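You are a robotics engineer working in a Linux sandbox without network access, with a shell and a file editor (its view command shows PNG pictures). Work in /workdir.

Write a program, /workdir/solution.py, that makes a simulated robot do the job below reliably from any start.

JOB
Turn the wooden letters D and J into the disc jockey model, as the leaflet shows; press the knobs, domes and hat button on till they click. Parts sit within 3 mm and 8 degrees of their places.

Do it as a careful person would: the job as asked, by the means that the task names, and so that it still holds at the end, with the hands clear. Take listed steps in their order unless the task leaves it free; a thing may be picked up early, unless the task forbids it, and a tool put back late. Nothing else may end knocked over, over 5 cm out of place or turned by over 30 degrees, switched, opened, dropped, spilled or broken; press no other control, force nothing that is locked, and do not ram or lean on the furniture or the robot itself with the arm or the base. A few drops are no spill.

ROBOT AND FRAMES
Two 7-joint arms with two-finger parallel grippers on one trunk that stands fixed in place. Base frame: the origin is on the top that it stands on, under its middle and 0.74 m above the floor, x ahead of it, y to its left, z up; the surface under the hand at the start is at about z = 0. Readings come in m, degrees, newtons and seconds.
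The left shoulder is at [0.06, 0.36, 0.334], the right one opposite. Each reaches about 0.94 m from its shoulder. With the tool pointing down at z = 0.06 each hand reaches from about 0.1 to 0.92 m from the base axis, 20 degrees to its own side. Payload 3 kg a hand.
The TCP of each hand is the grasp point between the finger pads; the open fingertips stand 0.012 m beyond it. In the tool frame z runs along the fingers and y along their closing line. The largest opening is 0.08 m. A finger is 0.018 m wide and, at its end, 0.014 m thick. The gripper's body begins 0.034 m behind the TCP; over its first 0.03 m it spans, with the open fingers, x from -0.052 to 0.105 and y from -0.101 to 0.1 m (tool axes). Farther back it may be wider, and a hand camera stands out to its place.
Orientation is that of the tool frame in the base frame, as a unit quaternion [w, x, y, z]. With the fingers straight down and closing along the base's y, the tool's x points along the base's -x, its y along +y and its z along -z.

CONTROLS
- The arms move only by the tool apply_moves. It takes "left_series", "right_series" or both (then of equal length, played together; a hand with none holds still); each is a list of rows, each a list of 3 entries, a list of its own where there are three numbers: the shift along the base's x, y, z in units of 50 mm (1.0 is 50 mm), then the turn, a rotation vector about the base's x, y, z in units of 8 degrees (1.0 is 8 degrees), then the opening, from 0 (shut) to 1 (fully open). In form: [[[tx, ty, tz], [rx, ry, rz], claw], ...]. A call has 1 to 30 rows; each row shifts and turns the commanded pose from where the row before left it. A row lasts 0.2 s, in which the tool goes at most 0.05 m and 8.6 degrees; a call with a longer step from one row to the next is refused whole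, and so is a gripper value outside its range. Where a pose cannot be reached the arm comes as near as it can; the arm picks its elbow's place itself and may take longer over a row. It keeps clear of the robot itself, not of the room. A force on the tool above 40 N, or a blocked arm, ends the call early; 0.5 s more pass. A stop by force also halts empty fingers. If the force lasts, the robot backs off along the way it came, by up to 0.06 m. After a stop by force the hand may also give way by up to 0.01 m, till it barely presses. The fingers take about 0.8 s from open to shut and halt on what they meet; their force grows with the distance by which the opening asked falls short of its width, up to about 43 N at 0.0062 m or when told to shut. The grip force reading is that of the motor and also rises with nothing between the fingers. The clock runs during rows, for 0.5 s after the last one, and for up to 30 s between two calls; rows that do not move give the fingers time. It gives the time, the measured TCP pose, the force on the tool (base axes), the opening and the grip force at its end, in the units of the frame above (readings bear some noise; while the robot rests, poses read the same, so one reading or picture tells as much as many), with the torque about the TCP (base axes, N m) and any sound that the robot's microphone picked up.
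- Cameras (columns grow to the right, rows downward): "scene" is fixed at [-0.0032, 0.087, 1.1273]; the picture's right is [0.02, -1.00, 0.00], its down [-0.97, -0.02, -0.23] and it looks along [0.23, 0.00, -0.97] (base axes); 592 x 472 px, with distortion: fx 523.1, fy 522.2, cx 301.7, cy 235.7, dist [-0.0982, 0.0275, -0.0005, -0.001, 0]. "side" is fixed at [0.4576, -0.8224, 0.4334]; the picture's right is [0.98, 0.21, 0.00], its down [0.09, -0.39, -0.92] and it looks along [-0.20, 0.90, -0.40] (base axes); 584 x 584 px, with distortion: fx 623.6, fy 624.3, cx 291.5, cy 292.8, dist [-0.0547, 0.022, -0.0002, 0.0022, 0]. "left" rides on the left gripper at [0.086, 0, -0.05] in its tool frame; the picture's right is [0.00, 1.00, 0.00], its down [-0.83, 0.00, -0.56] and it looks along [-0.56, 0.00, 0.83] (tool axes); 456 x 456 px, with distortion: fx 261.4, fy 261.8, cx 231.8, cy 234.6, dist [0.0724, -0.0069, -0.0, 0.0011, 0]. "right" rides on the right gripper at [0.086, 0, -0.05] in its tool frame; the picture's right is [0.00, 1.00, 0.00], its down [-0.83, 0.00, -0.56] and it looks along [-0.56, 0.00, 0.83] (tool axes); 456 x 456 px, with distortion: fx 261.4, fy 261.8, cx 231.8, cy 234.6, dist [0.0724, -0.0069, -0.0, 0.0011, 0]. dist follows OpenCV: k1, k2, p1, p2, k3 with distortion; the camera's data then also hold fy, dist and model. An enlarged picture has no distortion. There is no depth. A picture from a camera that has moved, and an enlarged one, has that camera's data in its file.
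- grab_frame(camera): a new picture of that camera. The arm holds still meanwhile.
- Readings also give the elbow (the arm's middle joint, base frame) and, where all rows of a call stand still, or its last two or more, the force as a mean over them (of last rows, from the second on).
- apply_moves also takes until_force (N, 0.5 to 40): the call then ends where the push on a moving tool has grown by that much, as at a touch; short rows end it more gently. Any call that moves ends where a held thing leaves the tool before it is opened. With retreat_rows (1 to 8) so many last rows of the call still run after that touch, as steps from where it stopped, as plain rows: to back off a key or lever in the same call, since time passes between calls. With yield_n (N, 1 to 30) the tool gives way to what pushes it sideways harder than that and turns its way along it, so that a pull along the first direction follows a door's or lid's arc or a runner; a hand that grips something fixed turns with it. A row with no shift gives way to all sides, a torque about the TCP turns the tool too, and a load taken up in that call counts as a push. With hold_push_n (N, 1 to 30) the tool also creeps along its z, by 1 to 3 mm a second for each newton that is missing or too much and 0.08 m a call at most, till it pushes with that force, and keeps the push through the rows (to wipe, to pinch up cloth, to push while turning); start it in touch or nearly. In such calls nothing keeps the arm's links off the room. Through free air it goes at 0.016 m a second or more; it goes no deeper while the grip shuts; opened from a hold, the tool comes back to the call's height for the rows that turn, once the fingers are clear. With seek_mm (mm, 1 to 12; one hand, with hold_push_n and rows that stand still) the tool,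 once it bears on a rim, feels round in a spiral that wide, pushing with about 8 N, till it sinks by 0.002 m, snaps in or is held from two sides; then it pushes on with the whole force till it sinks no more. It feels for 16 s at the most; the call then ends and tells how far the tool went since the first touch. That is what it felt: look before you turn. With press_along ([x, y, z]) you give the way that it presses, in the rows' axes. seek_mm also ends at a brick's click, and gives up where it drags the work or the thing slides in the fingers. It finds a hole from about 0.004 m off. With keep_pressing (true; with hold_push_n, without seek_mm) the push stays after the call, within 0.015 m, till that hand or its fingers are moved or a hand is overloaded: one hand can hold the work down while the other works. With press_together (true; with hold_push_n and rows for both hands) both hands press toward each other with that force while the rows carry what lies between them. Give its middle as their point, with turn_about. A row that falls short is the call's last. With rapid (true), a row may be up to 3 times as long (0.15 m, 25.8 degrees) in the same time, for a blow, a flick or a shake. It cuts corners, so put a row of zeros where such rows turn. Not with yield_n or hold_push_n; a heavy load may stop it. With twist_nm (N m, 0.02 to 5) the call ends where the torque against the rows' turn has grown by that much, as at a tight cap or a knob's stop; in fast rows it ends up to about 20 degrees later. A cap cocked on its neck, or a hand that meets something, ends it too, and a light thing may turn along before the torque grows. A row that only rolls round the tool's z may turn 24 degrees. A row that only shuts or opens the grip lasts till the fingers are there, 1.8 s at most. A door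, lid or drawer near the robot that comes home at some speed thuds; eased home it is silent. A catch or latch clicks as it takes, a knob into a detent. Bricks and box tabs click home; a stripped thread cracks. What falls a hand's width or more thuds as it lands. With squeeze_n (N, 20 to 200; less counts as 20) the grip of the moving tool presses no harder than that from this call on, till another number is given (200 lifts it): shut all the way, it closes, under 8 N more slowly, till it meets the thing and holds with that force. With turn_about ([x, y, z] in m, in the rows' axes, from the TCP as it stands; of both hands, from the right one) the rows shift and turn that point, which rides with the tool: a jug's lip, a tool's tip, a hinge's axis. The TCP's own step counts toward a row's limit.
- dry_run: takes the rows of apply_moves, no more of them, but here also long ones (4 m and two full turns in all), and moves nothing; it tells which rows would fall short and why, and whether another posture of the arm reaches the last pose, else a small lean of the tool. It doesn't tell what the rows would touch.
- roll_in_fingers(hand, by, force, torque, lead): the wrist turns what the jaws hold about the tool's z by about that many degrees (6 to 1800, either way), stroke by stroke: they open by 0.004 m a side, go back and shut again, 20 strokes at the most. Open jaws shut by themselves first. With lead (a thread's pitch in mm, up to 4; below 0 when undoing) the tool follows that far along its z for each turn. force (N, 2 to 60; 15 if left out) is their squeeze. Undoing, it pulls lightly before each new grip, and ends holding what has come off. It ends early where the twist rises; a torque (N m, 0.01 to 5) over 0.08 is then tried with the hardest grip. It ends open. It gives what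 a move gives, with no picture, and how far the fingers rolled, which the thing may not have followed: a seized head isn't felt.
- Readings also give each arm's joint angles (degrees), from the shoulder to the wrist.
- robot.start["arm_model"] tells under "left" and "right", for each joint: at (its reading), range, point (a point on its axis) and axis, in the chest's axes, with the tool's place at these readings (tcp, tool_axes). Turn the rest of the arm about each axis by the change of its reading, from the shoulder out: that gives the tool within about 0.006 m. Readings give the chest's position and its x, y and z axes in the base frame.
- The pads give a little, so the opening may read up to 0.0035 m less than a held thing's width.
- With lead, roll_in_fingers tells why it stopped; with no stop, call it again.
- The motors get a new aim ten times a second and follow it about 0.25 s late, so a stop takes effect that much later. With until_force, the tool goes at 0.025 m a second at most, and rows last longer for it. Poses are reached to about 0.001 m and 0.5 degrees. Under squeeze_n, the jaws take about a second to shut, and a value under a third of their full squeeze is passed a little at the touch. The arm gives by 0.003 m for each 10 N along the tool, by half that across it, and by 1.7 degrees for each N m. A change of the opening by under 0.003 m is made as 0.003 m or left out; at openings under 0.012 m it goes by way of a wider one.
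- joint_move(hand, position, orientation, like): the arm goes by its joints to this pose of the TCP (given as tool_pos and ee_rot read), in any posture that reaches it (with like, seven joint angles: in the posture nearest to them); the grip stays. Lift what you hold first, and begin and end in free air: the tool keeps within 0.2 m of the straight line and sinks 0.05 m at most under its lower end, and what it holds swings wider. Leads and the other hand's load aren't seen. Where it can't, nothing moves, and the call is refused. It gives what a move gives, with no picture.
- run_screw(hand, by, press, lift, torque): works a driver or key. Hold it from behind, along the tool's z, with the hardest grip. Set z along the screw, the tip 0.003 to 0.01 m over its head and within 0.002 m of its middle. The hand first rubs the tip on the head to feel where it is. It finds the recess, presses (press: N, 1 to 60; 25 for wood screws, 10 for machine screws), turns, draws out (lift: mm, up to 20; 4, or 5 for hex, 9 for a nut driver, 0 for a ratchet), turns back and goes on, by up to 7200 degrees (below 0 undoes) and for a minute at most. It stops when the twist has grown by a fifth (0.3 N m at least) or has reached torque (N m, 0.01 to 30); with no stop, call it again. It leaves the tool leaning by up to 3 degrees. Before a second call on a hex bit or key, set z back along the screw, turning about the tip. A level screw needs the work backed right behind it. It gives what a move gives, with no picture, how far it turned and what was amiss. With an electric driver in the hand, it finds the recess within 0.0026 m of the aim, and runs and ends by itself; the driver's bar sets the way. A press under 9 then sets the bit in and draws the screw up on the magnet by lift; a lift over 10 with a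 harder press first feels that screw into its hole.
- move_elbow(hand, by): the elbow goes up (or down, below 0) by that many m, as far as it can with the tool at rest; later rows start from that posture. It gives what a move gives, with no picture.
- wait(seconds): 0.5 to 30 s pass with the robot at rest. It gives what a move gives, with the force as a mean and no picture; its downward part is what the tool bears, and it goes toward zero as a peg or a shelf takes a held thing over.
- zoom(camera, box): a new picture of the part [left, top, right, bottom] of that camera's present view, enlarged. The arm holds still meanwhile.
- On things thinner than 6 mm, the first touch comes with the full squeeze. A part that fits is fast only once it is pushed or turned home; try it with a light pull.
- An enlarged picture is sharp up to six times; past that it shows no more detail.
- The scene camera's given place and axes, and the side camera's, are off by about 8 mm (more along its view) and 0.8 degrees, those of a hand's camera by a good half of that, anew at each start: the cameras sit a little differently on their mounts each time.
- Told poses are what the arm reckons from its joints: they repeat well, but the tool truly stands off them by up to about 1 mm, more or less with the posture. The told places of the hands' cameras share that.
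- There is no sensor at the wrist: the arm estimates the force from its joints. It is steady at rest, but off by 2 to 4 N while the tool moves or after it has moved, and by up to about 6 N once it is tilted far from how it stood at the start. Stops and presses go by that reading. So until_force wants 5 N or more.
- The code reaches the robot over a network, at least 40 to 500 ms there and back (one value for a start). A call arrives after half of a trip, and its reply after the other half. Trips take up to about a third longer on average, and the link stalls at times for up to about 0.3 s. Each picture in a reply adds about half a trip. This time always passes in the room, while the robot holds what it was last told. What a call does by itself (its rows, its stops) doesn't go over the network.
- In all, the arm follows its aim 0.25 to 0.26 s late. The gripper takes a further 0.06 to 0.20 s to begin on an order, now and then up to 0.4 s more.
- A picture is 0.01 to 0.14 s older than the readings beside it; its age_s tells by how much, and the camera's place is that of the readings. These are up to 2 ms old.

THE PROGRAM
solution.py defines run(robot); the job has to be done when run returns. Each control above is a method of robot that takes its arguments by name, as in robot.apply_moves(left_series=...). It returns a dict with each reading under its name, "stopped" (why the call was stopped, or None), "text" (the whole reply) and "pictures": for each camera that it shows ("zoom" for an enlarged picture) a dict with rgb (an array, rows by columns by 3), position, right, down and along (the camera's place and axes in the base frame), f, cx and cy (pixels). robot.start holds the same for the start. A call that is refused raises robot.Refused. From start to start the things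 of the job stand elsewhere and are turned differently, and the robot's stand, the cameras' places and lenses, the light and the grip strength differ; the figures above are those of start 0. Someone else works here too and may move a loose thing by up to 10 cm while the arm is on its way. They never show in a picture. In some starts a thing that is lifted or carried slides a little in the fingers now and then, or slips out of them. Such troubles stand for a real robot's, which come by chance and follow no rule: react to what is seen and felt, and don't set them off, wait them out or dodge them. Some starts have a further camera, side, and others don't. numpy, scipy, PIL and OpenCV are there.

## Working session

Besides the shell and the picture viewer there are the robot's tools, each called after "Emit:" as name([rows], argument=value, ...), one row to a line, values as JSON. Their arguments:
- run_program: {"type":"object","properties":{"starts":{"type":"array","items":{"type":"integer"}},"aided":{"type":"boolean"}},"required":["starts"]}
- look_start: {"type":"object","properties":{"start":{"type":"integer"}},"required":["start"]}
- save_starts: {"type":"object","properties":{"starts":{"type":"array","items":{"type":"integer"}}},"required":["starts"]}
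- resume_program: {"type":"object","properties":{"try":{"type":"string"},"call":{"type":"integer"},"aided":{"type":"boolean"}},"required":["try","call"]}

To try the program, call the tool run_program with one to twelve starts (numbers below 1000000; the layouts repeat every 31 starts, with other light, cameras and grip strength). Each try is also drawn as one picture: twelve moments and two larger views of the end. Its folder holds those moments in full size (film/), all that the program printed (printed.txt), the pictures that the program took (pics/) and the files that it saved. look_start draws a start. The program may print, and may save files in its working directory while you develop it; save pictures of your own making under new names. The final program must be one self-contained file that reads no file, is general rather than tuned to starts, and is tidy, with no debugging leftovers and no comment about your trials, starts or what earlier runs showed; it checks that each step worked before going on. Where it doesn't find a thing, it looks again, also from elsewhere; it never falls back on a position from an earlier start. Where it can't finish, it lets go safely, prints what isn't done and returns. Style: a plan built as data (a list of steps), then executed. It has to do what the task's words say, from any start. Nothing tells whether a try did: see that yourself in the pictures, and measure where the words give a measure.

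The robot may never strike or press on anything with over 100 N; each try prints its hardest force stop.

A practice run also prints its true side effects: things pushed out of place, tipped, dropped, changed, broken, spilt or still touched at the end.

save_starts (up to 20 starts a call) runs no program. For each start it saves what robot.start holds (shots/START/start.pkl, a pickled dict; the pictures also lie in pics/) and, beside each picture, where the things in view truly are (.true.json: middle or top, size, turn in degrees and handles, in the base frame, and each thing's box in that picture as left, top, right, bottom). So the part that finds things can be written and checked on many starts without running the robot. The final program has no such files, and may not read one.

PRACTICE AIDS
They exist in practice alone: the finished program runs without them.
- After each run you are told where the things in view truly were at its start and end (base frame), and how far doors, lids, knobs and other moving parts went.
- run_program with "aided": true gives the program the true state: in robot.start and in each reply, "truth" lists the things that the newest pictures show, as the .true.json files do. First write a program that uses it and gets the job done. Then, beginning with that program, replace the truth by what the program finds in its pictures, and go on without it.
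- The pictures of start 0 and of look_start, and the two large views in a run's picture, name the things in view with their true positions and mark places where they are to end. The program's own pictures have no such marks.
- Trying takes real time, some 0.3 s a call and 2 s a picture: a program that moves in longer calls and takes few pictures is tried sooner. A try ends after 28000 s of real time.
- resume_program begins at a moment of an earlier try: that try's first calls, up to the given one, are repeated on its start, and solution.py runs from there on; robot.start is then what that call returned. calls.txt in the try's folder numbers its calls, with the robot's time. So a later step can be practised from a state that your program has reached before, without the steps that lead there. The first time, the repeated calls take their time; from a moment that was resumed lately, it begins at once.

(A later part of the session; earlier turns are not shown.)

```bash
cd /workdir && cat src/30_arm.py src/35_space.py src/60_hand.py
```

```text
# ----------------------------------------------------------------------------
# Kinematics and the robot's own shape
# ----------------------------------------------------------------------------

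UPPER_ARM, FOREARM, ELBOW_OFFSET, WRIST_OFFSET, TOOL_LENGTH = 0.316, 0.384, 0.0825, 0.088, 0.207
LINKS = [frame(turn(0, twist * DEG), turn(0, twist * DEG) @ [a, 0, d]) for a, d, twist in (
    (0, 0, 0), (0, 0, -90), (0, UPPER_ARM, 90), (ELBOW_OFFSET, 0, 90),
    (-ELBOW_OFFSET, FOREARM, -90), (0, 0, 90), (WRIST_OFFSET, 0, 90))]
TOOL = frame(turn(2, np.pi), [0, 0, TOOL_LENGTH])
CAMERA_MOUNT = frame(turn(1, -34.23 * DEG) @ turn(2, 90 * DEG), [0.0863, 0, -0.0507])

# Balls (link, x, y, z, radius) that cover an arm; link 0 is its foot and link 8 the tool.
BALLS = np.array([
    (0, 0, 0, -0.29, 0.078), (0, -0.075, 0, -0.29, 0.08), (0, 0, 0, -0.21, 0.064),
    (1, 0, 0, -0.16, 0.06), (1, 0, -0.02, -0.1, 0.062), (1, 0, -0.04, -0.04, 0.062), (1, 0, -0.075, 0, 0.06),
    (2, 0, 0, 0.025, 0.06), (2, 0, 0, 0.075, 0.06), (2, 0, -0.06, 0.035, 0.06), (2, 0, -0.115, 0.01, 0.06),
    (2, 0, -0.17, 0, 0.06), (3, 0, 0, -0.1, 0.06), (3, 0.03, 0.015, -0.05, 0.06), (3, 0.08, 0.02, 0, 0.056),
    (3, 0.08, 0.062, 0, 0.056), (4, 0, 0, 0.02, 0.056), (4, 0, 0, 0.062, 0.056), (4, -0.05, 0.045, 0.02, 0.06),
    (4, -0.082, 0.095, 0, 0.06), (5, 0, 0, -0.225, 0.06), (5, 0, 0.03, -0.185, 0.052), (5, 0, 0.07, -0.14, 0.037),
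    (5, 0, 0.085, -0.1, 0.035), (5, 0, 0.09, -0.055, 0.038), (5, 0, 0.08, 0, 0.053), (5, 0, 0.035, 0, 0.053),
    (6, 0, 0, 0.005, 0.053), (6, 0.045, 0.01, 0, 0.05), (6, 0.088, 0.04, 0, 0.05), (6, 0.088, -0.01, 0, 0.05),
    (8, 0, 0, -0.13, 0.05), (8, 0.058, 0, -0.122, 0.032), (8, 0, -0.058, -0.122, 0.032)]
    + [(8, 0, y, -0.08, 0.035) for y in (-0.075, -0.038, 0, 0.038, 0.075)]
    + [(8, 0, y, -0.052, 0.026) for y in (-0.084, -0.056, -0.028, 0, 0.028, 0.056, 0.084)]
    + [(8, 0.093, 0, -0.06, 0.022), (8, 0.05, 0, -0.078, 0.018)])
BALL_LINK, BALL_RADIUS = BALLS[:, 0].astype(int), BALLS[:, 4]
ON_HAND = (BALL_LINK == 8) & (BALLS[:, 3] > -0.1)
ON_SHOULDER = (BALL_LINK < 2) | ((BALL_LINK == 2) & (norm(BALLS[:, 1:4]) < 0.1))
SELF_PAIRS = np.nonzero(((BALL_LINK[:, None] <= 2) & (BALL_LINK >= 5)) | ((BALL_LINK[:, None] <= 4) & (BALL_LINK == 8))
                        | ((BALL_LINK[:, None] == 5) & (BALLS[:, None, 3] < -0.09) & ON_HAND))


class Chain:
    """One seven-joint arm: poses from joint angles, and joint angles from poses."""

    def __init__(self, side, start):
        model = start['arm_model'][side]
        mirror = -1 if side == 'left' else 1
        self.signs = np.array([mirror, 1, mirror, -1, mirror, -1, mirror]) * DEG
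        self.zero = np.array([0, 0, 0, 0, 0, np.pi, 0])
        ends = np.array([self.from_reading(end) for end in np.transpose(model['range'])])
        self.low, self.high = ends.min(0), ends.max(0)
        self.shoulder = np.array(start['chest position']) + model['point'][0]
        self.rest = np.array([0, -0.3, 0, -2.0, 0, 1.7, 0])

    def from_reading(self, degrees):
        return np.asarray(degrees) * self.signs + self.zero

    def to_reading(self, q):
        return ((q - self.zero) / self.signs).tolist()

    def links(self, q):
        """Frames of the foot, the seven links and the tool, stacked on the third axis from the end."""
        q = np.asarray(q)
        out = [np.broadcast_to(frame(pos=self.shoulder), q.shape[:-1] + (4, 4))]
        for i, link in enumerate(LINKS):
            out.append(out[-1] @ link @ frame(turn(2, q[..., i])))
        return np.stack(out + [out[-1] @ TOOL], -3)

    def tool(self, q):
        return self.links(q)[..., 8, :, :]

    @staticmethod
    def balls(links):
        own = links[..., BALL_LINK, :3, :]
        return np.einsum('...ij,...j->...i', own[..., :3], BALLS[:, 1:4]) + own[..., 3]

    def margin(self, q):
        return np.minimum(q - self.low, self.high - q).min(-1)

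    def awkwardness(self, q):
        """Small for a posture with the elbow up and every joint well inside its range."""
        room = np.minimum(q - self.low, self.high - q)
        weights = np.array([0.04, 0.05, 0.3, 0.02, 0.15, 0.03, 0.02])
        stretched = np.maximum(q[..., 3] + 0.9, 0)
        return ((q - self.rest) ** 2 @ weights + 6 * np.sum(np.maximum(0.3 - room, 0) ** 2, -1)
                + 6 * stretched ** 2)

    def solve(self, poses, samples=48):
        """All postures for each pose, with the last joint sampled: (poses, postures, 7) and their validity."""
        q7 = np.linspace(self.low[6], self.high[6], samples + 2)[1:-1]
        flange = (poses @ inverse(TOOL))[:, None]
        rot6 = flange[..., :3, :3] @ turn(2, -q7) @ LINKS[6][:3, :3].T
        to_shoulder = self.shoulder - flange[..., :3, 3] + WRIST_OFFSET * rot6[..., 0]
        vx, vy, vz = np.einsum('...ji,...j->i...', rot6, to_shoulder)
        a, upper, fore = ELBOW_OFFSET, UPPER_ARM, FOREARM
        along, across = upper * fore - a * a, a * (upper + fore)
        bend = (norm(to_shoulder) ** 2 - 2 * a * a - upper ** 2 - fore ** 2) / (2 * np.hypot(along, across))
        q4 = -np.arctan2(across, along) - np.arccos(np.clip(bend, -1, 1))
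        ux = a - a * np.cos(q4) - upper * np.sin(q4)
        swing = (a * np.sin(q4) - upper * np.cos(q4) - fore) / np.maximum(np.hypot(vx, vy), 1e-9)
        found = []
        for branch in (1, -1):
            q6 = (np.arctan2(vx, vy) + branch * np.arccos(np.clip(swing, -1, 1)) + 1) % (2 * np.pi) - 1
            q5 = np.arctan2(vz * np.sign(ux), (np.cos(q6) * vx - np.sin(q6) * vy) * np.sign(ux))
            rot3 = rot6
            for link, angle in ((5, q6), (4, q5), (3, q4)):
                rot3 = rot3 @ turn(2, -angle) @ LINKS[link][:3, :3].T
            for flip in (1, -1):
                found.append(np.stack([
                    np.arctan2(flip * rot3[..., 1, 2], flip * rot3[..., 0, 2]),
                    flip * np.arccos(np.clip(rot3[..., 2, 2], -1, 1)),
                    np.arctan2(flip * rot3[..., 2, 1], -flip * rot3[..., 2, 0]),
                    q4, q5, q6, np.broadcast_to(q7, q4.shape)], -1))
        q = np.concatenate(found, 1)
        return q, np.tile((np.abs(bend) < 1) & (np.abs(swing) < 1), 4) & (self.margin(q) > 1.5 * DEG)

    def follow(self, q, pose):
        """The postures reached from q by the least joint motion to nearby poses, and whether they get there."""
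        q = np.array(q)
        for _ in range(6):
            links = self.links(q)
            tool, axes = links[:, 8], links[:, 1:8, :3, 2]
            jacobian = np.concatenate([np.cross(axes, tool[:, None, :3, 3] - links[:, 1:8, :3, 3]), axes * 0.3], -1)
            miss = np.concatenate([pose[..., :3, 3] - tool[:, :3, 3],
                                   0.3 * vector_of(pose[..., :3, :3] @ np.swapaxes(tool[:, :3, :3], 1, 2))], -1)
            square = np.swapaxes(jacobian, 1, 2) @ jacobian + 1e-5 * np.eye(6)
            q += np.clip((jacobian @ np.linalg.solve(square, miss[..., None]))[..., 0], -0.4, 0.4)
        return q, (norm(miss) < 1 * MM) & (self.margin(q) > 1 * DEG)


# ----------------------------------------------------------------------------
# Free space and routes through it
# ----------------------------------------------------------------------------

MAX_OPENING = 0.08
TRAVEL_HEIGHT = 0.095  # above any loose part, wherever it may have been put
# Boxes (low, high) in the tool frame; those of a finger count y from its pad outward.
HAND_BOXES = np.array([
    [(-0.02, -0.104, -0.055), (0.02, 0.104, -0.0335)], [(-0.032, -0.104, -0.105), (0.032, 0.104, -0.055)],
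    [(0.074, -0.014, -0.08), (0.113, 0.014, -0.04)], [(0.03, -0.007, -0.095), (0.08, 0.007, -0.055)]])
FINGER_BOXES = np.array([
    [(-0.009, 0, -0.006), (0.009, 0.0145, 0.012)], [(-0.0098, 0, -0.02), (0.0098, 0.0215, -0.006)],
    [(-0.0105, 0, -0.034), (0.0105, 0.0265, -0.02)]])
CORNERS = np.array(list(itertools.product((0, 1), repeat=3)))


def box_corners(boxes):
    return (boxes[:, :1] + CORNERS * (boxes[:, 1:] - boxes[:, :1])).reshape(-1, 3)


HAND_BLOCKS, FINGER_BLOCKS = (Kind(painted('white', *(box_corners(box[None]) / MM for box in boxes)))
                              for boxes in (HAND_BOXES, FINGER_BOXES))


def finger_balls(opening):
    return np.array([(0, s * (opening / 2 + y), z, r) for s in (1, -1)
                     for y, z, r in ((0.007, 0.003, 0.013), (0.013, -0.02, 0.016))])


def load_balls(load):
    cloud = load.cloud
    cells = cloud[np.unique(np.round(cloud / 0.016), axis=0, return_index=True)[1]]
    return np.c_[cells, np.full(len(cells), 0.012)]


def hand_bodies(pose, opening):
    return [Body(HAND_BLOCKS, pose)] + finger_bodies(FINGER_BLOCKS, pose, opening)


def finger_bodies(kind, pose, opening):
    return [Body(kind, pose @ frame(turn(2, angle)) @ frame(pos=opening / 2 * Y)) for angle in (0, np.pi)]


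def hand_distances(points, pose, opening):
    """The least distance from points to the fingers, and to the rest of the hand, exact up to a centimetre."""
    x, y, z = pose[:3, :3].T.astype(np.float32) @ points.T - (pose[:3, 3] @ pose[:3, :3]).astype(np.float32)[:, None]
    y = np.abs(y)
    by_finger = (np.abs(x) < 0.02) & (z < 0.022) & (z > -0.044) & (y < opening / 2 + 0.036)
    by_hand = (z < -0.023) & (z > -0.115) & (x > -0.042) & (x < 0.123) & (y < 0.114)
    return [box_distance(np.c_[x[near], y[near] - inset, z[near]][:, None], boxes[:, 0], boxes[:, 1]).min(initial=0.01)
            for near, inset, boxes in ((by_finger, opening / 2, FINGER_BOXES), (by_hand, 0, HAND_BOXES))]


class Space:
    """What one arm has to keep clear of: bodies, loose points, the table, two walls and the other arm's balls."""

    def __init__(self, bodies, points, corner, other_balls):
        self.bodies, self.corner, self.other_balls = bodies, corner[:2], other_balls
        self.points = np.vstack([points] + [body.cloud for body in bodies]).astype(np.float32)

    @cached_property
    def tree(self):
        return cKDTree(self.points)

    def bounds_gap(self, points):
        return np.minimum(points[..., 2], (self.corner - points[..., :2]).min(-1))

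    def arm_gaps(self, chain, q, extra=None):
        """Gaps of the arm to the room and to itself; extra balls on the tool bring the hand into the count."""
        links = chain.links(q)
        centres = chain.balls(links)
        i, j = SELF_PAIRS
        own = (norm(centres[:, i] - centres[:, j]) - BALL_RADIUS[i] - BALL_RADIUS[j]).min(-1)
        moving = ~ON_SHOULDER & (~ON_HAND | (extra is not None))
        balls, radii = centres[:, moving], BALL_RADIUS[moving]
        if extra is not None:
            riding = carry(links[:, 8], extra[:, :3])
            lower = BALL_LINK <= 4
            reach = norm(riding[:, :, None] - centres[:, None, lower]) - extra[:, 3:] - BALL_RADIUS[lower]
            own = np.minimum(own, reach.min((1, 2)))
            balls, radii = np.concatenate([balls, riding], 1), np.concatenate([radii, extra[:, 3]])
        other = self.other_balls
        square = (balls ** 2).sum(-1)[..., None] + (other[:, :3] ** 2).sum(-1) - 2 * balls @ other[:, :3].T
        near = np.minimum(self.tree.query(balls, distance_upper_bound=0.11)[0], self.bounds_gap(balls))
        near = np.minimum(near, (np.sqrt(np.maximum(square, 0)) - other[:, 3]).min(-1) - 0.01)
        return (near - radii).min(-1), own

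    def clear_above(self, pose, extra):
        """The pose raised until the hand, with extra balls on it, is in free air."""
        balls, lifts = np.vstack([BALLS[BALL_LINK == 8, 1:], extra]), np.arange(0, 0.2, 0.01)
        centres = carry(pose, balls[:, :3]) + lifts[:, None, None] * UP
        gaps = np.minimum(self.tree.query(centres, distance_upper_bound=0.08)[0], centres[..., 2] - TRAVEL_HEIGHT + 0.015)
        return shifted(pose, lifts[np.argmax(np.minimum((gaps - balls[:, 3]).min(1), 0.015))] * UP)

    def hand_gaps(self, pose, opening):
        """The gaps of the fingers and of the hand's body to the surroundings, exact up to a centimetre."""
        tips = box_corners(FINGER_BOXES) + Y * opening / 2
        tips, hand = carry(pose, np.vstack([tips, tips * [1, -1, 1]])), carry(pose, box_corners(HAND_BOXES))
        gaps = np.minimum([self.bounds_gap(tips).min(), self.bounds_gap(hand).min()],
                          hand_distances(self.points, pose, opening))
        for body in self.bodies:
            if body.shape.radius > 0.06:
                gaps[0] = min(gaps[0], body.shape.depth(carry(inverse(body.pose), tips)).min())
        return gaps


def travel_of(a, b):
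    """Roughly how far, in metres, the arm's far end sweeps between two postures."""
    return np.abs(a - b) @ [0.6, 0.6, 0.45, 0.45, 0.25, 0.25, 0.12]


def find_route(chain, space, start, goal, extra, rng):
    """Postures to pass from start to goal, straight in the joints from each to the next, or None."""
    def lowest(q):
        hand = np.vstack([BALLS[ON_HAND, 1:], extra])
        return (carry(chain.tool(q), hand[:, :3])[..., 2] - hand[:, 3]).min(-1)

    ends = np.array([start, goal])
    end_places = chain.tool(ends)[:, :3, 3]
    end_gaps, end_own = space.arm_gaps(chain, ends, extra)
    end_gaps, least_own = np.minimum(end_gaps, 0.012) - 0.003, min(0.015, end_own.min() - 0.002)
    least_height = min(TRAVEL_HEIGHT, lowest(ends).min()) - 0.01

    def free_share(a, b):
        q = np.linspace(a, b, int(travel_of(a, b) / 0.03) + 3)
        places = chain.tool(q)[:, :3, 3]
        need = np.minimum(0.03, (end_gaps + 0.15 * norm(places[:, None] - end_places)).min(1))
        room, own = space.arm_gaps(chain, q, extra)
        blocked = np.nonzero((room < need) | (own < least_own) | (lowest(q) < least_height))[0]
        return 1.0 if not len(blocked) else max(0, blocked[0] - 1) / len(q)

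    def free(a, b):
        return free_share(a, b) == 1

    def raised():
        for height in (0.05, 0.1, 0.17, 0.25):
            lifted, fine = chain.follow(ends, shifted(chain.tool(ends), height * UP))
            middle = ends.mean(0, keepdims=True)
            middle, middle_fine = chain.follow(middle, shifted(chain.tool(middle), height * UP))
            for vias, usable in ((middle, middle_fine[0]), (lifted[:1], fine[0]), (lifted[1:], fine[1]),
                                 (lifted, fine.all())):
                path = [start, *vias, goal]
                if usable and all(free(a, b) for a, b in zip(path, path[1:])):
                    return path

    def grown():
        trees = [[[start]], [[goal]]]
        for attempt in range(400):
            aim = ends[0] + rng.random() * (ends[1] - ends[0]) if attempt % 3 else chain.rest
            aim = np.clip(aim + rng.normal(0, 0.3 + attempt / 300, 7), chain.low + 0.05, chain.high - 0.05)
            tips = {}
            for side in (attempt % 2, 1 - attempt % 2):
                branch = min(trees[side], key=lambda b: travel_of(b[-1], aim))
                share = free_share(branch[-1], aim)
                if share == 0:
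                    break
                aim = branch[-1] + share * (aim - branch[-1])
                tips[side] = branch + [aim]
                trees[side].append(tips[side])
                if len(tips) == 2 and share == 1:
                    return tips[0] + tips[1][-2::-1]

    path = [start, goal] if free(start, goal) else raised() or grown()
    if path is None:
        return None
    short, i = [start], 0
    while i < len(path) - 1:
        i = next((j for j in range(len(path) - 1, i + 1, -1) if free(path[i], path[j])), i + 1)
        short.append(path[i])
    return [q for a, b in zip(short, short[1:]) for q in gentle_legs(chain, a, b)]


def gentle_legs(chain, a, b):
    """Splits a joint move until the tool neither swings wide of the straight line nor dips."""
    places = chain.tool(np.linspace(a, b, 11))[:, :3, 3]
    if (norm(places - np.linspace(places[0], places[-1], 11)).max() < 0.12
            and places[:, 2].min() > min(places[0, 2], places[-1, 2]) - 0.03):
        return [b]
    return gentle_legs(chain, a, (a + b) / 2) + gentle_legs(chain, (a + b) / 2, b)


# ----------------------------------------------------------------------------
# A hand with its arm and its camera
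# ----------------------------------------------------------------------------

ROW_TIME, ROW_SHIFT, ROW_TURN, MAX_ROWS = 0.2, 0.05, 8 * DEG, 30
TOOL_DOWN = np.diag([-1.0, 1.0, -1.0])
GUARD_FORCE = 10
PAD_GIVE = 0.0042


class Setback(Exception):
    """Something didn't go as planned; the step may be tried again."""


class Dropped(Setback):
    """A part has left the fingers."""


class Hand:
    def __init__(self, cell, side):
        start = cell.robot.start
        self.cell, self.side = cell, side
        self.chain = Chain(side, start)
        self.camera = Camera()
        self.optics = start['pictures'][side]
        self.asked_opening = start[f'{side}_gripper_width']
        self.load = None  # the part between the fingers, with its pose in the tool frame
        self.load_width = 0.0
        self.parked = False
        self.offsets = []
        self.drift = np.eye(4)  # from the tool's pose as read to its pose as the last picture gives it

    def reading(self, name):
        return np.array(self.cell.reply[f'{self.side}_{name}'], float)

    @property
    def other(self):
        return next(hand for hand in self.cell.hands if hand is not self)

    @property
    def q(self):
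        return self.chain.from_reading(self.reading('joint angles'))

    @property
    def pose(self):
        return self.told_pose @ self.drift

    @property
    def told_pose(self):
        return frame(Rotation.from_quat(np.roll(self.reading('ee_rot'), -1)).as_matrix(), self.reading('tool_pos'))

    @property
    def opening(self):
        return float(self.reading('gripper_width'))

    def balls(self, q=None):
        return np.c_[self.chain.balls(self.chain.links(self.q if q is None else q)), BALL_RADIUS]

    def riding_balls(self):
        """Balls in the tool frame round the fingers and what they hold."""
        return np.vstack([finger_balls(self.opening)] + ([load_balls(self.load)] if self.load else []))

    def fingers(self, pose):
        return finger_bodies(FINGER, pose, self.opening)

    # -- seeing

    def snap(self, box):
        """An enlarged picture, placed in the same frame as the arm's own readings."""
        picture = dict(self.cell.call('zoom', camera=self.side, box=[float(b) for b in box])['pictures']['zoom'])
        if len(self.offsets) < 24:
            self.offsets.append(picture['position'] - carry(self.told_pose, CAMERA_MOUNT[:3, 3]))
        picture['position'] = picture['position'] - np.mean(self.offsets, 0)
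        view = View(picture, self.camera, balls=np.vstack([self.balls()[BALL_LINK < 5], self.other.balls()]))
        self.drift = inverse(self.told_pose) @ view.tool
        view.riders = self.fingers(view.tool) + self.other.fingers(self.other.pose) + [Body(HAND_BLOCKS, self.other.pose)]
        return view

    def zoom_on(self, points, margin):
        """A picture of points with a margin round them."""
        local = carry(inverse(self.pose @ CAMERA_MOUNT @ self.camera.correction), points)
        flat = local[:, :2] / np.maximum(local[:, 2:], 0.02)
        flat *= 1 + self.optics['dist'][0] * np.minimum(np.sum(flat ** 2, 1, keepdims=True), 2)
        size = min(self.optics['rgb'].shape[:2])
        pixels = np.clip(flat * self.optics['f'] + [self.optics['cx'], self.optics['cy']], 0, size)
        half = np.ptp(pixels, axis=0).max() / 2 + margin * self.optics['f'] / max(np.median(local[:, 2]), 0.05)
        half = np.clip(half, size / 12, size / 2)
        middle = np.clip((pixels.min(0) + pixels.max(0)) / 2, half, size - half)
        return self.snap([*(middle - half), *(middle + half)])

    def tiles(self, count):
        step = min(self.optics['rgb'].shape[:2]) / count
        return [self.snap(np.array([i, j, i + 1, j + 1]) * step) for i in range(count) for j in range(count)]

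    def calibrate(self):
        """Finds how the camera sits on the hand from the fingers, at two openings."""
        sightings = []
        for opening in (0.02, MAX_OPENING):
            self.grip(opening)
            for index, finger in enumerate(self.fingers(self.pose)):
                view = self.zoom_on(carry(finger.pose, [[0, 0.007, 0]]), 0.023)
                sightings.append((view, self.fingers(view.tool)))
                view.riders = []
        fits = []
        for depth in (0, -9 * MM, 9 * MM):
            self.camera.correction = frame(pos=depth * Z)
            for reaches in ((9, 6, 4, 2.5), (3, 1.5, 0.8, 0.4, 0.4)):
                fit = fit_edges(sightings, prior=spread(0.05, 0.01), reaches=reaches, wobble=0.05, blur=0.25, learn=True)
                self.camera.correction = fit.lesson[0]
            fits.append(fit)
        fit = max(fits, key=lambda fit: fit.share)
        self.camera.correction, self.camera.covariance = fit.lesson[0], fit.lesson[1] * 2
        whites = []
        for view, fingers in sightings:
            pixels = np.argwhere(np.ones(view.size // 8)) * 8
            for finger in fingers:
                _, normals, colours = trace_body(finger, view.eye, view.rays(pixels))
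                facing = (colours == WHITE) & (normals @ finger.pose[:3, :3].T @ view.tool[:3, 0] > 0.7)
                whites.append(view.raw[tuple(pixels[facing].T[::-1])] + 1.0)
        whites = np.vstack(whites)
        self.camera.gain = np.float32(np.median(whites.mean(1, keepdims=True) / whites, 0).clip(0.85, 1.18))
        return fit.share

    # -- moving

    def rows(self, shift, rotation, count):
        claw = float(np.clip(self.asked_opening / MAX_OPENING, 0, 1))
        return [[(shift / count / ROW_SHIFT).tolist(), (rotation / count / ROW_TURN).tolist(), claw]] * count

    def command(self, name, **arguments):
        """Moves the arm, and notices if its load has gone."""
        self.parked = False
        reply = self.cell.call(name, **arguments)
        if self.load and self.opening < self.load_width - PAD_GIVE:
            self.load = None
            raise Dropped(f'a part has slipped out of the {self.side} hand')
        return reply

    def play(self, rows, **options):
        return self.command('apply_moves', **{f'{self.side}_series': rows}, **options)

    def grip(self, opening):
        self.asked_opening = min(opening, MAX_OPENING)
        return self.play(self.rows(np.zeros(3), np.zeros(3), 1))

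    def glide(self, goal, speed=0.15, **options):
        """Moves the tool straight to a pose; gives the reason if the move was stopped."""
        start = self.pose
        shift, rotation = goal[:3, 3] - start[:3, 3], vector_of(goal[:3, :3] @ start[:3, :3].T)
        count = max(1, int(np.ceil(max(norm(shift) / (speed * ROW_TIME), norm(rotation) / (0.8 * ROW_TURN)))))
        rows = self.rows(shift, rotation, count)
        for first in range(0, count, MAX_ROWS):
            stopped = self.play(rows[first:first + MAX_ROWS], **options)['stopped']
            if stopped:
                return stopped

    def creep(self, goal):
        """Moves slowly where nothing should be in the way, and comes back if something is."""
        start = self.pose
        if self.glide(goal, 0.025, until_force=GUARD_FORCE) or gap(self.pose, goal)[0] > 3 * MM:
            self.glide(start, 0.04)
            raise Setback(f'the {self.side} hand met something')

    def enter(self, lane):
        """Goes to the entry of a lane, in a posture from which the arm can follow it."""
        self.other.park() if not self.other.load else None
        space, tried = self.cell.space(self), []
        for q in lane.postures:
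            if len(tried) < 5 and all(travel_of(q, other) > 0.12 for other in tried):
                tried.append(q)
                inward = [*lane.ways[0][::-1], lane.pose, *lane.ways[1]]
                if self.travel(space, q) and np.isfinite(follow_ways(self.chain, space, self.q[None], [inward])[1][0]):
                    return
        raise Setback(f'the {self.side} arm finds no way to the part')

    def postures(self, space, poses, costs, extra, samples=24):
        """Postures clear of everything that reach any of the poses, with the pose's index, the best first."""
        q, valid = self.chain.solve(poses, samples)
        which, q = np.nonzero(valid)[0], q[valid]
        order = np.argsort(np.asarray(costs)[which] + self.chain.awkwardness(q) + 0.3 * travel_of(q, self.q))[:3000]
        for batch in np.array_split(order, len(order) // 100 + 1):
            if len(batch):
                room, own = space.arm_gaps(self.chain, q[batch], extra)
                yield from ((q[i], which[i]) for i in batch[(room > 0.015) & (own > 0.018)])

    def travel(self, space, goal):
        """Goes to a posture through free air; tells whether it got there."""
        route = find_route(self.chain, space, self.q, goal, self.riding_balls(), self.cell.rng)
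        for q in route or ():
            pose = self.chain.tool(q)
            try:
                reply = self.command('joint_move', hand=self.side, position=pose[:3, 3].tolist(),
                                     orientation=np.roll(Rotation.from_matrix(pose[:3, :3]).as_quat(), 1).tolist(),
                                     like=self.chain.to_reading(q))
            except self.cell.robot.Refused:
                return False
            if reply['stopped']:
                raise Setback(f'the {self.side} arm was stopped on its way: {reply["stopped"]}')
            if travel_of(self.q, q) > 0.45:
                return False
        return route is not None

    def go_to_any(self, poses, costs):
        """Goes to the best of several tool poses; gives its index, or None."""
        space, tried = self.cell.space(self), []
        for q, index in self.postures(space, poses, costs, self.riding_balls()):
            if all(travel_of(q, other) > 0.15 for other in tried):
                if self.travel(space, q):
                    return index
                tried.append(q)
                if len(tried) == 6:
                    break

    def rest_postures(self):
        """Folded high over the shoulder, the most outward first."""
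        outward = 1 if self.side == 'left' else -1
        return np.array([[outward * yaw * DEG, -0.75, 0, -2.25, 0, 1.6, roll * DEG]
                         for yaw in range(75, -16, -15) for roll in (0, 90, -90)])

    def rest_posture(self):
        cell = self.cell
        space = Space(cell.mounts + cell.furniture, cell.cloth, cell.corner - cell.doubt, np.array([[9.0, 0, 0, 0]]))
        q = self.rest_postures()
        return q[np.argmax(np.minimum(space.arm_gaps(self.chain, q, self.riding_balls())[0], 0.035))]

    def park(self):
        if not self.parked:
            goal = self.rest_posture()
            if not any(self.travel(self.cell.space(self), goal) for _ in range(2)):
                poses = shifted(self.chain.tool(goal), self.cell.rng.normal(0, 0.03, (20, 3)))
                if self.go_to_any(poses, np.zeros(len(poses))) is None:
                    raise Setback(f'the {self.side} arm finds no way to its rest')
            self.parked = True


def camera_poses(point, directions, distances, leans):
    """Tool poses from which the camera sees a point from the given directions, so many degrees off the tool's z."""
    poses, origins = [], []
    for index, direction in enumerate(directions):
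        for lean in leans:
            upright_rot = rot_onto(turn(1, -lean * DEG) @ Z, -direction)
            rots = rot_of(np.outer(np.arange(12) * 30 * DEG, direction)) @ upright_rot
            for distance in distances:
                poses.append(frame(rots, point + distance * direction - rots @ CAMERA_MOUNT[:3, 3]))
                origins += [(index, distance)] * 12
    poses, origins = np.concatenate(poses), np.array(origins)
    return poses, origins[:, 0].astype(int), origins[:, 1]
```

```bash
cd /workdir && cat src/65_reach.py src/75_plan.py src/78_moves.py
```

```text
# ----------------------------------------------------------------------------
# Choosing grasps, and the lanes along which a hand comes and goes
# ----------------------------------------------------------------------------

SLACK = 0.008     # the fingers open so much wider than the part
STANDOFF = 0.04   # the empty hand comes and goes so far along its fingers
LEAST_GAP = 0.0008
HAND_UNDERSIDE = np.array([[(x, y, z) for y in np.linspace(-reach, reach, 21)] for x, z, reach in (
    (0.108, -0.042, 0.01), (0.016, -0.0335, 0.1), (-0.016, -0.0335, 0.1), (0.029, -0.055, 0.1), (-0.029, -0.055, 0.1))])
PAD_OFFSETS = np.array([*itertools.product((0, -4, 4), [0], (2, 5, 7, 8.7)), (-6.2, 0, 9), (6.2, 0, 9)])


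@dataclass(eq=False)
class Grasps:
    """Tool poses in a part's frame, with the width that each holds, its cost, and which of them are turned alike."""
    poses: np.ndarray
    widths: np.ndarray
    costs: np.ndarray
    groups: np.ndarray

    @staticmethod
    def single(pose, width):
        return Grasps(pose[None], np.array([width]), np.zeros(1), np.zeros(1, int))


@lru_cache
def grasps_of(kind):
    """Grasps all round each pinch of a kind. Deep, central and near the socket is cheap."""
    found = []
    ways = itertools.product(enumerate(kind.pinches), np.arange(24) * 15 * DEG, (0, np.pi))
    for group, ((rank, (axis, width, places)), angle, flip) in enumerate(ways):
        across = unit(np.cross(axis, Z if abs(axis[2]) < 0.99 else X))
        rot = np.c_[across, axis, np.cross(across, axis)] @ turn(1, angle) @ turn(2, flip)
        for place, offset in itertools.product(np.array(places), PAD_OFFSETS):
            pose = frame(rot, (place - rot @ offset) * MM)
            cost = 0.04 * rank + 0.012 * offset[0] ** 2 + 0.004 * offset[2] ** 2 + 0.012 * norm(place[:2])
            found.append((pose, width * MM, cost, group))
    return Grasps(*map(np.array, zip(*found)))


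@lru_cache(maxsize=None)
def fits_part(kind, index):
    """Whether the pads meet nothing but the pinch in one of a kind's grasps."""
    grasps = grasps_of(kind)
    shut, opened = (hand_distances(kind.shape.cloud, grasps.poses[index], grasps.widths[index] + slack) for slack in (0, SLACK))
    return shut[0] > -0.9 * MM and opened[0] > 1.5 * MM and opened[1] > 2 * MM


def backed(pose, distance=STANDOFF):
    return pose @ frame(pos=-distance * Z)


def stations(start, end, step):
    """Poses along a straight way, at most a step apart, without its start."""
    count = int(gap(start, end)[0] / step) + 1
    return frame(start[:3, :3], np.linspace(start[:3, 3], end[:3, 3], count + 1)[1:])


def tightness(gaps, least):
    """The cost of gaps at the fingers and at the hand's body; infinite if they are too narrow."""
    if gaps[0] < least or gaps[1] < least + 2 * MM:
        return np.inf
    return 150 * max(0, 3 * MM - gaps[0]) + 80 * max(0, 9 * MM - gaps[1])


def follow_ways(chain, space, q, ways):
    """Where postures end up along each of several ways from one pose, and the cost of the closest call on any."""
    ends, room = [], np.full(len(q), np.inf)
    for way in ways:
        here = q
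        for pose in way:
            here, fine = chain.follow(here, pose)
            outer, own = space.arm_gaps(chain, here)
            room = np.minimum.reduce([room, outer, own - 0.008, np.where(fine, 0.25 * chain.margin(here), 0)])
        ends.append(here)
    return ends, np.where(room > 0.006, 30 * np.maximum(0.025 - room, 0), np.inf)


def lane_postures(chain, space, pose, ways):
    """The postures at the far end of the first way from which the arm gets along all, with their costs, the best first."""
    q, valid = chain.solve(pose[None], 24)
    q = q[valid]
    q = q[np.minimum(*space.arm_gaps(chain, q)) > 0.006] if len(q) else q
    if not len(q):
        return q, np.zeros(0)
    ends, costs = follow_ways(chain, space, q, [[pose, *way] for way in ways])
    costs += chain.awkwardness(q)
    order = np.argsort(costs)[:np.isfinite(costs).sum()]
    return ends[0][order], costs[order]


def least_awkwardness(chain, poses):
    solutions = (chain.solve(chunk, 12) for chunk in np.array_split(poses, len(poses) // 400 + 1))
    return np.concatenate([np.where(valid, chain.awkwardness(q), np.inf).min(1) for q, valid in solutions])


@dataclass
class Lane:
    """How a hand gets to a part and away."""
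    part: Body
    grasp: np.ndarray      # the tool's pose in the part's frame
    width: float
    ways: list             # tool poses from the part out to the entry, and out to the exit
    postures: np.ndarray = None  # in which the arm may enter, the best first

    @property
    def pose(self):
        return self.part.pose @ self.grasp


class Site:
    """The ways in which one hand can get at a part in any of several poses at one place, to take it or to leave it.

    A table holds the costs by grasp and pose; its entries rise as they are checked, first for the hand, then for the arm.
    """

    def __init__(self, hand, part, part_poses, grasps, placing, least_gap=LEAST_GAP):
        cell = hand.cell
        self.hand, self.grasps, self.placing, self.least_gap, self.lanes = hand, grasps, placing, least_gap, {}
        self.parts = [Body(part.kind, pose) for pose in part_poses]
        self.space = cell.space(hand, hand.other.rest_posture(), more=self.parts[:1], without=[part])
        self.around = cell.near(self.parts[0].centre, 0.19, without=[part])
        cloth = cell.cloth[cKDTree(self.parts[0].cloud).query(cell.cloth, distance_upper_bound=0.04)[0] > 0.03]
        self.close = Space(self.around, cloth, self.space.corner, None)
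        self.poses = part_poses @ grasps.poses[:, None]
        lean = np.arccos(np.clip(-self.poses[..., 2, 2], -1, 1))
        hopeful = self.in_the_open(lean < 100 * DEG)
        families = grasps.groups[:, None] * len(part_poses) + np.arange(len(part_poses))
        _, first, family = np.unique(families[hopeful], return_index=True, return_inverse=True)
        self.awkwardness = np.full(lean.shape, np.inf)
        if len(first):
            awkwardness = least_awkwardness(hand.chain, self.poses[hopeful][first])
            self.awkwardness[hopeful] = awkwardness[family]
        whims = cell.rng.normal(0, cell.whim, families.max() + 1)[families]
        self.costs = self.awkwardness + 0.4 * (lean / (45 * DEG)) ** 2 + whims
        self.checks_left = np.full(self.costs.shape, 2)

    def in_the_open(self, hopeful):
        """A quick sieve: those of the entries in which the hand is above its floor and its body above all else."""
        cell, origin = self.hand.cell, self.parts[0].centre - 0.3
        tops = np.zeros((150, 150))
        np.maximum.at(tops, tuple(np.clip((self.close.points - origin)[:, :2] / 0.004, 0, 149).astype(int).T), self.close.points[:, 2])
        openings = np.broadcast_to(self.grasps.widths[:, None] + SLACK, hopeful.shape)
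        for corner, side in itertools.product(box_corners(FINGER_BOXES[:1])[1::2], (1, -1)):
            poses = self.poses[hopeful]
            tips = carry(poses, corner * [1, side, 1]) + poses[:, :3, 1] * side * openings[hopeful, None] / 2
            hopeful[hopeful] = tips[:, 2] - cell.floor_under(tips) > self.least_gap
        for points in HAND_UNDERSIDE:
            points = carry(self.poses[hopeful], points)
            cells = np.moveaxis(((points - origin)[..., :2] / 0.004).astype(int), -1, 0)
            hopeful[hopeful] = np.all(points[..., 2] > tops[tuple(cells)] + self.least_gap + 2 * MM, -1)
        return hopeful

    def best(self, grasp):
        return grasp, self.costs[grasp].argmin()

    def refine(self, grasp):
        """Checks the best entry once more; a bonus keeps the search from trying all its near equals."""
        entry = self.best(grasp)
        self.costs[entry] += (self.check_arm(entry) if entry in self.lanes else self.check_hand(entry)) - 0.15
        self.checks_left[entry] -= 1

    def check_hand(self, entry):
        part, grasp, width = self.parts[entry[1]], self.grasps.poses[entry[0]], self.grasps.widths[entry[0]]
        pose, load = self.poses[entry], Body(part.kind, inverse(grasp))

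        def passage(start, end, opening):
            for station in stations(start, end, 0.018):
                gaps = self.close.hand_gaps(station, opening)
                if opening > width:
                    gaps = np.minimum(gaps, np.add(hand_distances(part.cloud, station, opening), 0.5 * MM))
                yield tightness(gaps, self.least_gap)

        def costs():
            yield from passage(pose, pose, width + SLACK)
            yield from passage(pose, standoff, width + SLACK)
            tops.append(self.close.clear_above(shifted(pose, STANDOFF * UP), np.vstack([finger_balls(width), load_balls(load)])))
            yield from passage(pose, tops[0], width)
            tops.append(self.space.clear_above(standoff, finger_balls(width + SLACK)))
            yield from passage(standoff, tops[1], width + SLACK)

        standoff, tops, worst = backed(pose), [], 0
        for cost in costs():
            worst = max(worst, cost)
            if np.isinf(worst):
                return worst
        ways = [list(stations(pose, tops[0], 0.06)), [standoff, *stations(standoff, tops[1], 0.06)]]
        self.lanes[entry] = Lane(part, grasp, width, ways if self.placing else ways[::-1])
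        return worst + self.blindness(part, pose, width)

    def blindness(self, part, pose, width):
        """A cost for what the camera would miss, from just above: of the part, or of what lies round its seat."""
        hover = shifted(pose, 0.02 * UP)
        eye, screens = carry(hover, CAMERA_MOUNT[:3, 3]), finger_bodies(FINGER, hover, width)
        points = part.cloud[::len(part.shape.cloud) // 12]
        if self.placing:
            seat = part.pose[:3, 3]
            points = np.vstack([seat + 0.005 * UP + turn(2, np.arange(6) * 60 * DEG) @ (r * X) for r in (0.007, 0.018)])
            screens.append(part.moved(frame(pos=0.02 * UP)))
        return 0.8 * np.mean(nearest_depth(self.around + screens, eye, points - eye) < 0.93)

    def check_arm(self, entry):
        lane = self.lanes[entry]
        lane.postures, costs = lane_postures(self.hand.chain, self.space, lane.pose, lane.ways)
        if not len(costs):
            self.costs[self.grasps.groups == self.grasps.groups[entry[0]], entry[1]] += 0.7
        return costs[0] - self.awkwardness[entry] if len(costs) else np.inf


def best_lanes(sites, effort=4000):
    """The cheapest grasp that passes all checks at all sites: its cost and its lane at each."""
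    kind, grasps = sites[0].parts[0].kind, sites[0].grasps
    totals = grasps.costs + sum(site.costs.min(1) for site in sites)
    for _ in range(effort):
        grasp = totals.argmin()
        site = max(sites, key=lambda site: site.checks_left[site.best(grasp)])
        if np.isinf(totals[grasp]):
            break
        if grasps is grasps_of(kind) and not fits_part(kind, grasp):
            totals[grasp] = np.inf
        elif site.checks_left[site.best(grasp)]:
            before, still = site.costs.min(1), np.isfinite(totals)
            site.refine(grasp)
            totals[still] += site.costs.min(1)[still] - before[still]
        else:
            return totals[grasp], [site.lanes[site.best(grasp)] for site in sites]
    return np.inf, None


# ----------------------------------------------------------------------------
# The plan, in the leaflet's order
# ----------------------------------------------------------------------------

@dataclass(eq=False)
class Step:
    name: str
    kind: Kind
    seat: tuple          # where its socket's mouth comes to lie, in mm in the stage's frame
    depth: float         # how far the peg reaches into it, in mm
    after: tuple = ()    # the steps that it stands on
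    clicks: bool = False

    def body(self, stage):
        return Body(self.kind, stage.pose @ frame(pos=np.array(self.seat) * MM), self)


PLAN = [
    Step('left desk leg', LEG, (-43, -42, 18), 11),
    Step('right desk leg', LEG, (43, -42, 18), 11),
    Step('desk top', DESK, (0, -42, 57), 21.5, ('left desk leg', 'right desk leg')),
    Step('left record', RECORD, (-43, -42, 66.7), 12, ('desk top',)),
    Step('right record', RECORD, (43, -42, 66.7), 12, ('desk top',)),
    Step('mixer', MIXER, (0, -42, 66.7), 7.2, ('desk top',)),
    Step('rear knob', KNOB, (0, -29, 80.7), 7, ('mixer',), clicks=True),
    Step('front knob', KNOB, (0, -55, 80.7), 7, ('mixer',), clicks=True),
    Step('trousers', TROUSERS, (0, 24, 18), 10.2),
    Step('shirt', SHIRT, (0, 24, 64), 10, ('trousers',)),
    Step('reaching arm', REACHING_ARM, (-27, 24, 88), 10, ('shirt',)),
    Step('raised arm', RAISED_ARM, (27, 24, 88), 10, ('shirt',)),
    Step('J head', HEAD, (0, 24, 103), 9, ('shirt',)),
    Step('D hat', HAT, (0, 24, 157), 7, ('J head',)),
    Step('headphones', HEADPHONES, (0, 24, 191.6), 15.4, ('D hat',)),
    Step('hat button', BUTTON, (0, 24, 200.3), 7, ('headphones',), clicks=True),
    Step('left speaker', SPEAKER, (-96, 30, 18), 10.2),
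    Step('right speaker', SPEAKER, (96, 30, 18), 10.2),
    Step('left dome', DOME, (-96, 30, 80), 8, ('left speaker',), clicks=True),
    Step('right dome', DOME, (96, 30, 80), 8, ('right speaker',), clicks=True),
]


# ----------------------------------------------------------------------------
# Planning the moves of a part
# ----------------------------------------------------------------------------

EASY = 1.6  # a move that costs less is taken without looking for a better one


@dataclass
class Move:
    cost: float
    hand: Hand = None
    part: Body = None
    lanes: list = None  # where it is taken and where it is left


def plan_move(cell, part, goals, least_gap=LEAST_GAP, lying=None):
    """The best way to take a part, as it lies or as it will lie, to any of several poses in one grasp."""
    starts = (cell.settled(part) if lying is None else lying) @ part.kind.symmetries
    grasps, best = grasps_of(part.kind), Move(np.inf)
    for hand in cell.hands_for(starts[0, :3, 3]):
        if best.cost > EASY:
            cost, lanes = best_lanes([Site(hand, part, starts, grasps, False, least_gap), Site(hand, part, goals, grasps, True)])
            best = min(best, Move(cost, hand, part, lanes), key=lambda move: move.cost)
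    return best


def resting_poses(spot, rest):
    return frame(turn(2, np.arange(12) * 30 * DEG), spot) @ shifted(rest, 0.3 * MM * UP)


def plan_detour(cell, part, goals, least_gap):
    """A move that puts a part down where a new grasp can take it to its goal; failing that, one that stands it up further."""
    fallback = Move(np.inf)
    for spot, rest in itertools.product(cell.free_spots(part), part.kind.rests):
        if rest[2, 2] > -0.5:
            move = plan_move(cell, part, resting_poses(spot, rest), least_gap)
            if move.lanes and plan_move(cell, part, goals, lying=move.lanes[1].part.pose).lanes:
                return move
            if move.lanes and rest[2, 2] > part.pose[2, 2] + 0.5:
                fallback = min(fallback, move, key=lambda move: move.cost)
    return fallback
```

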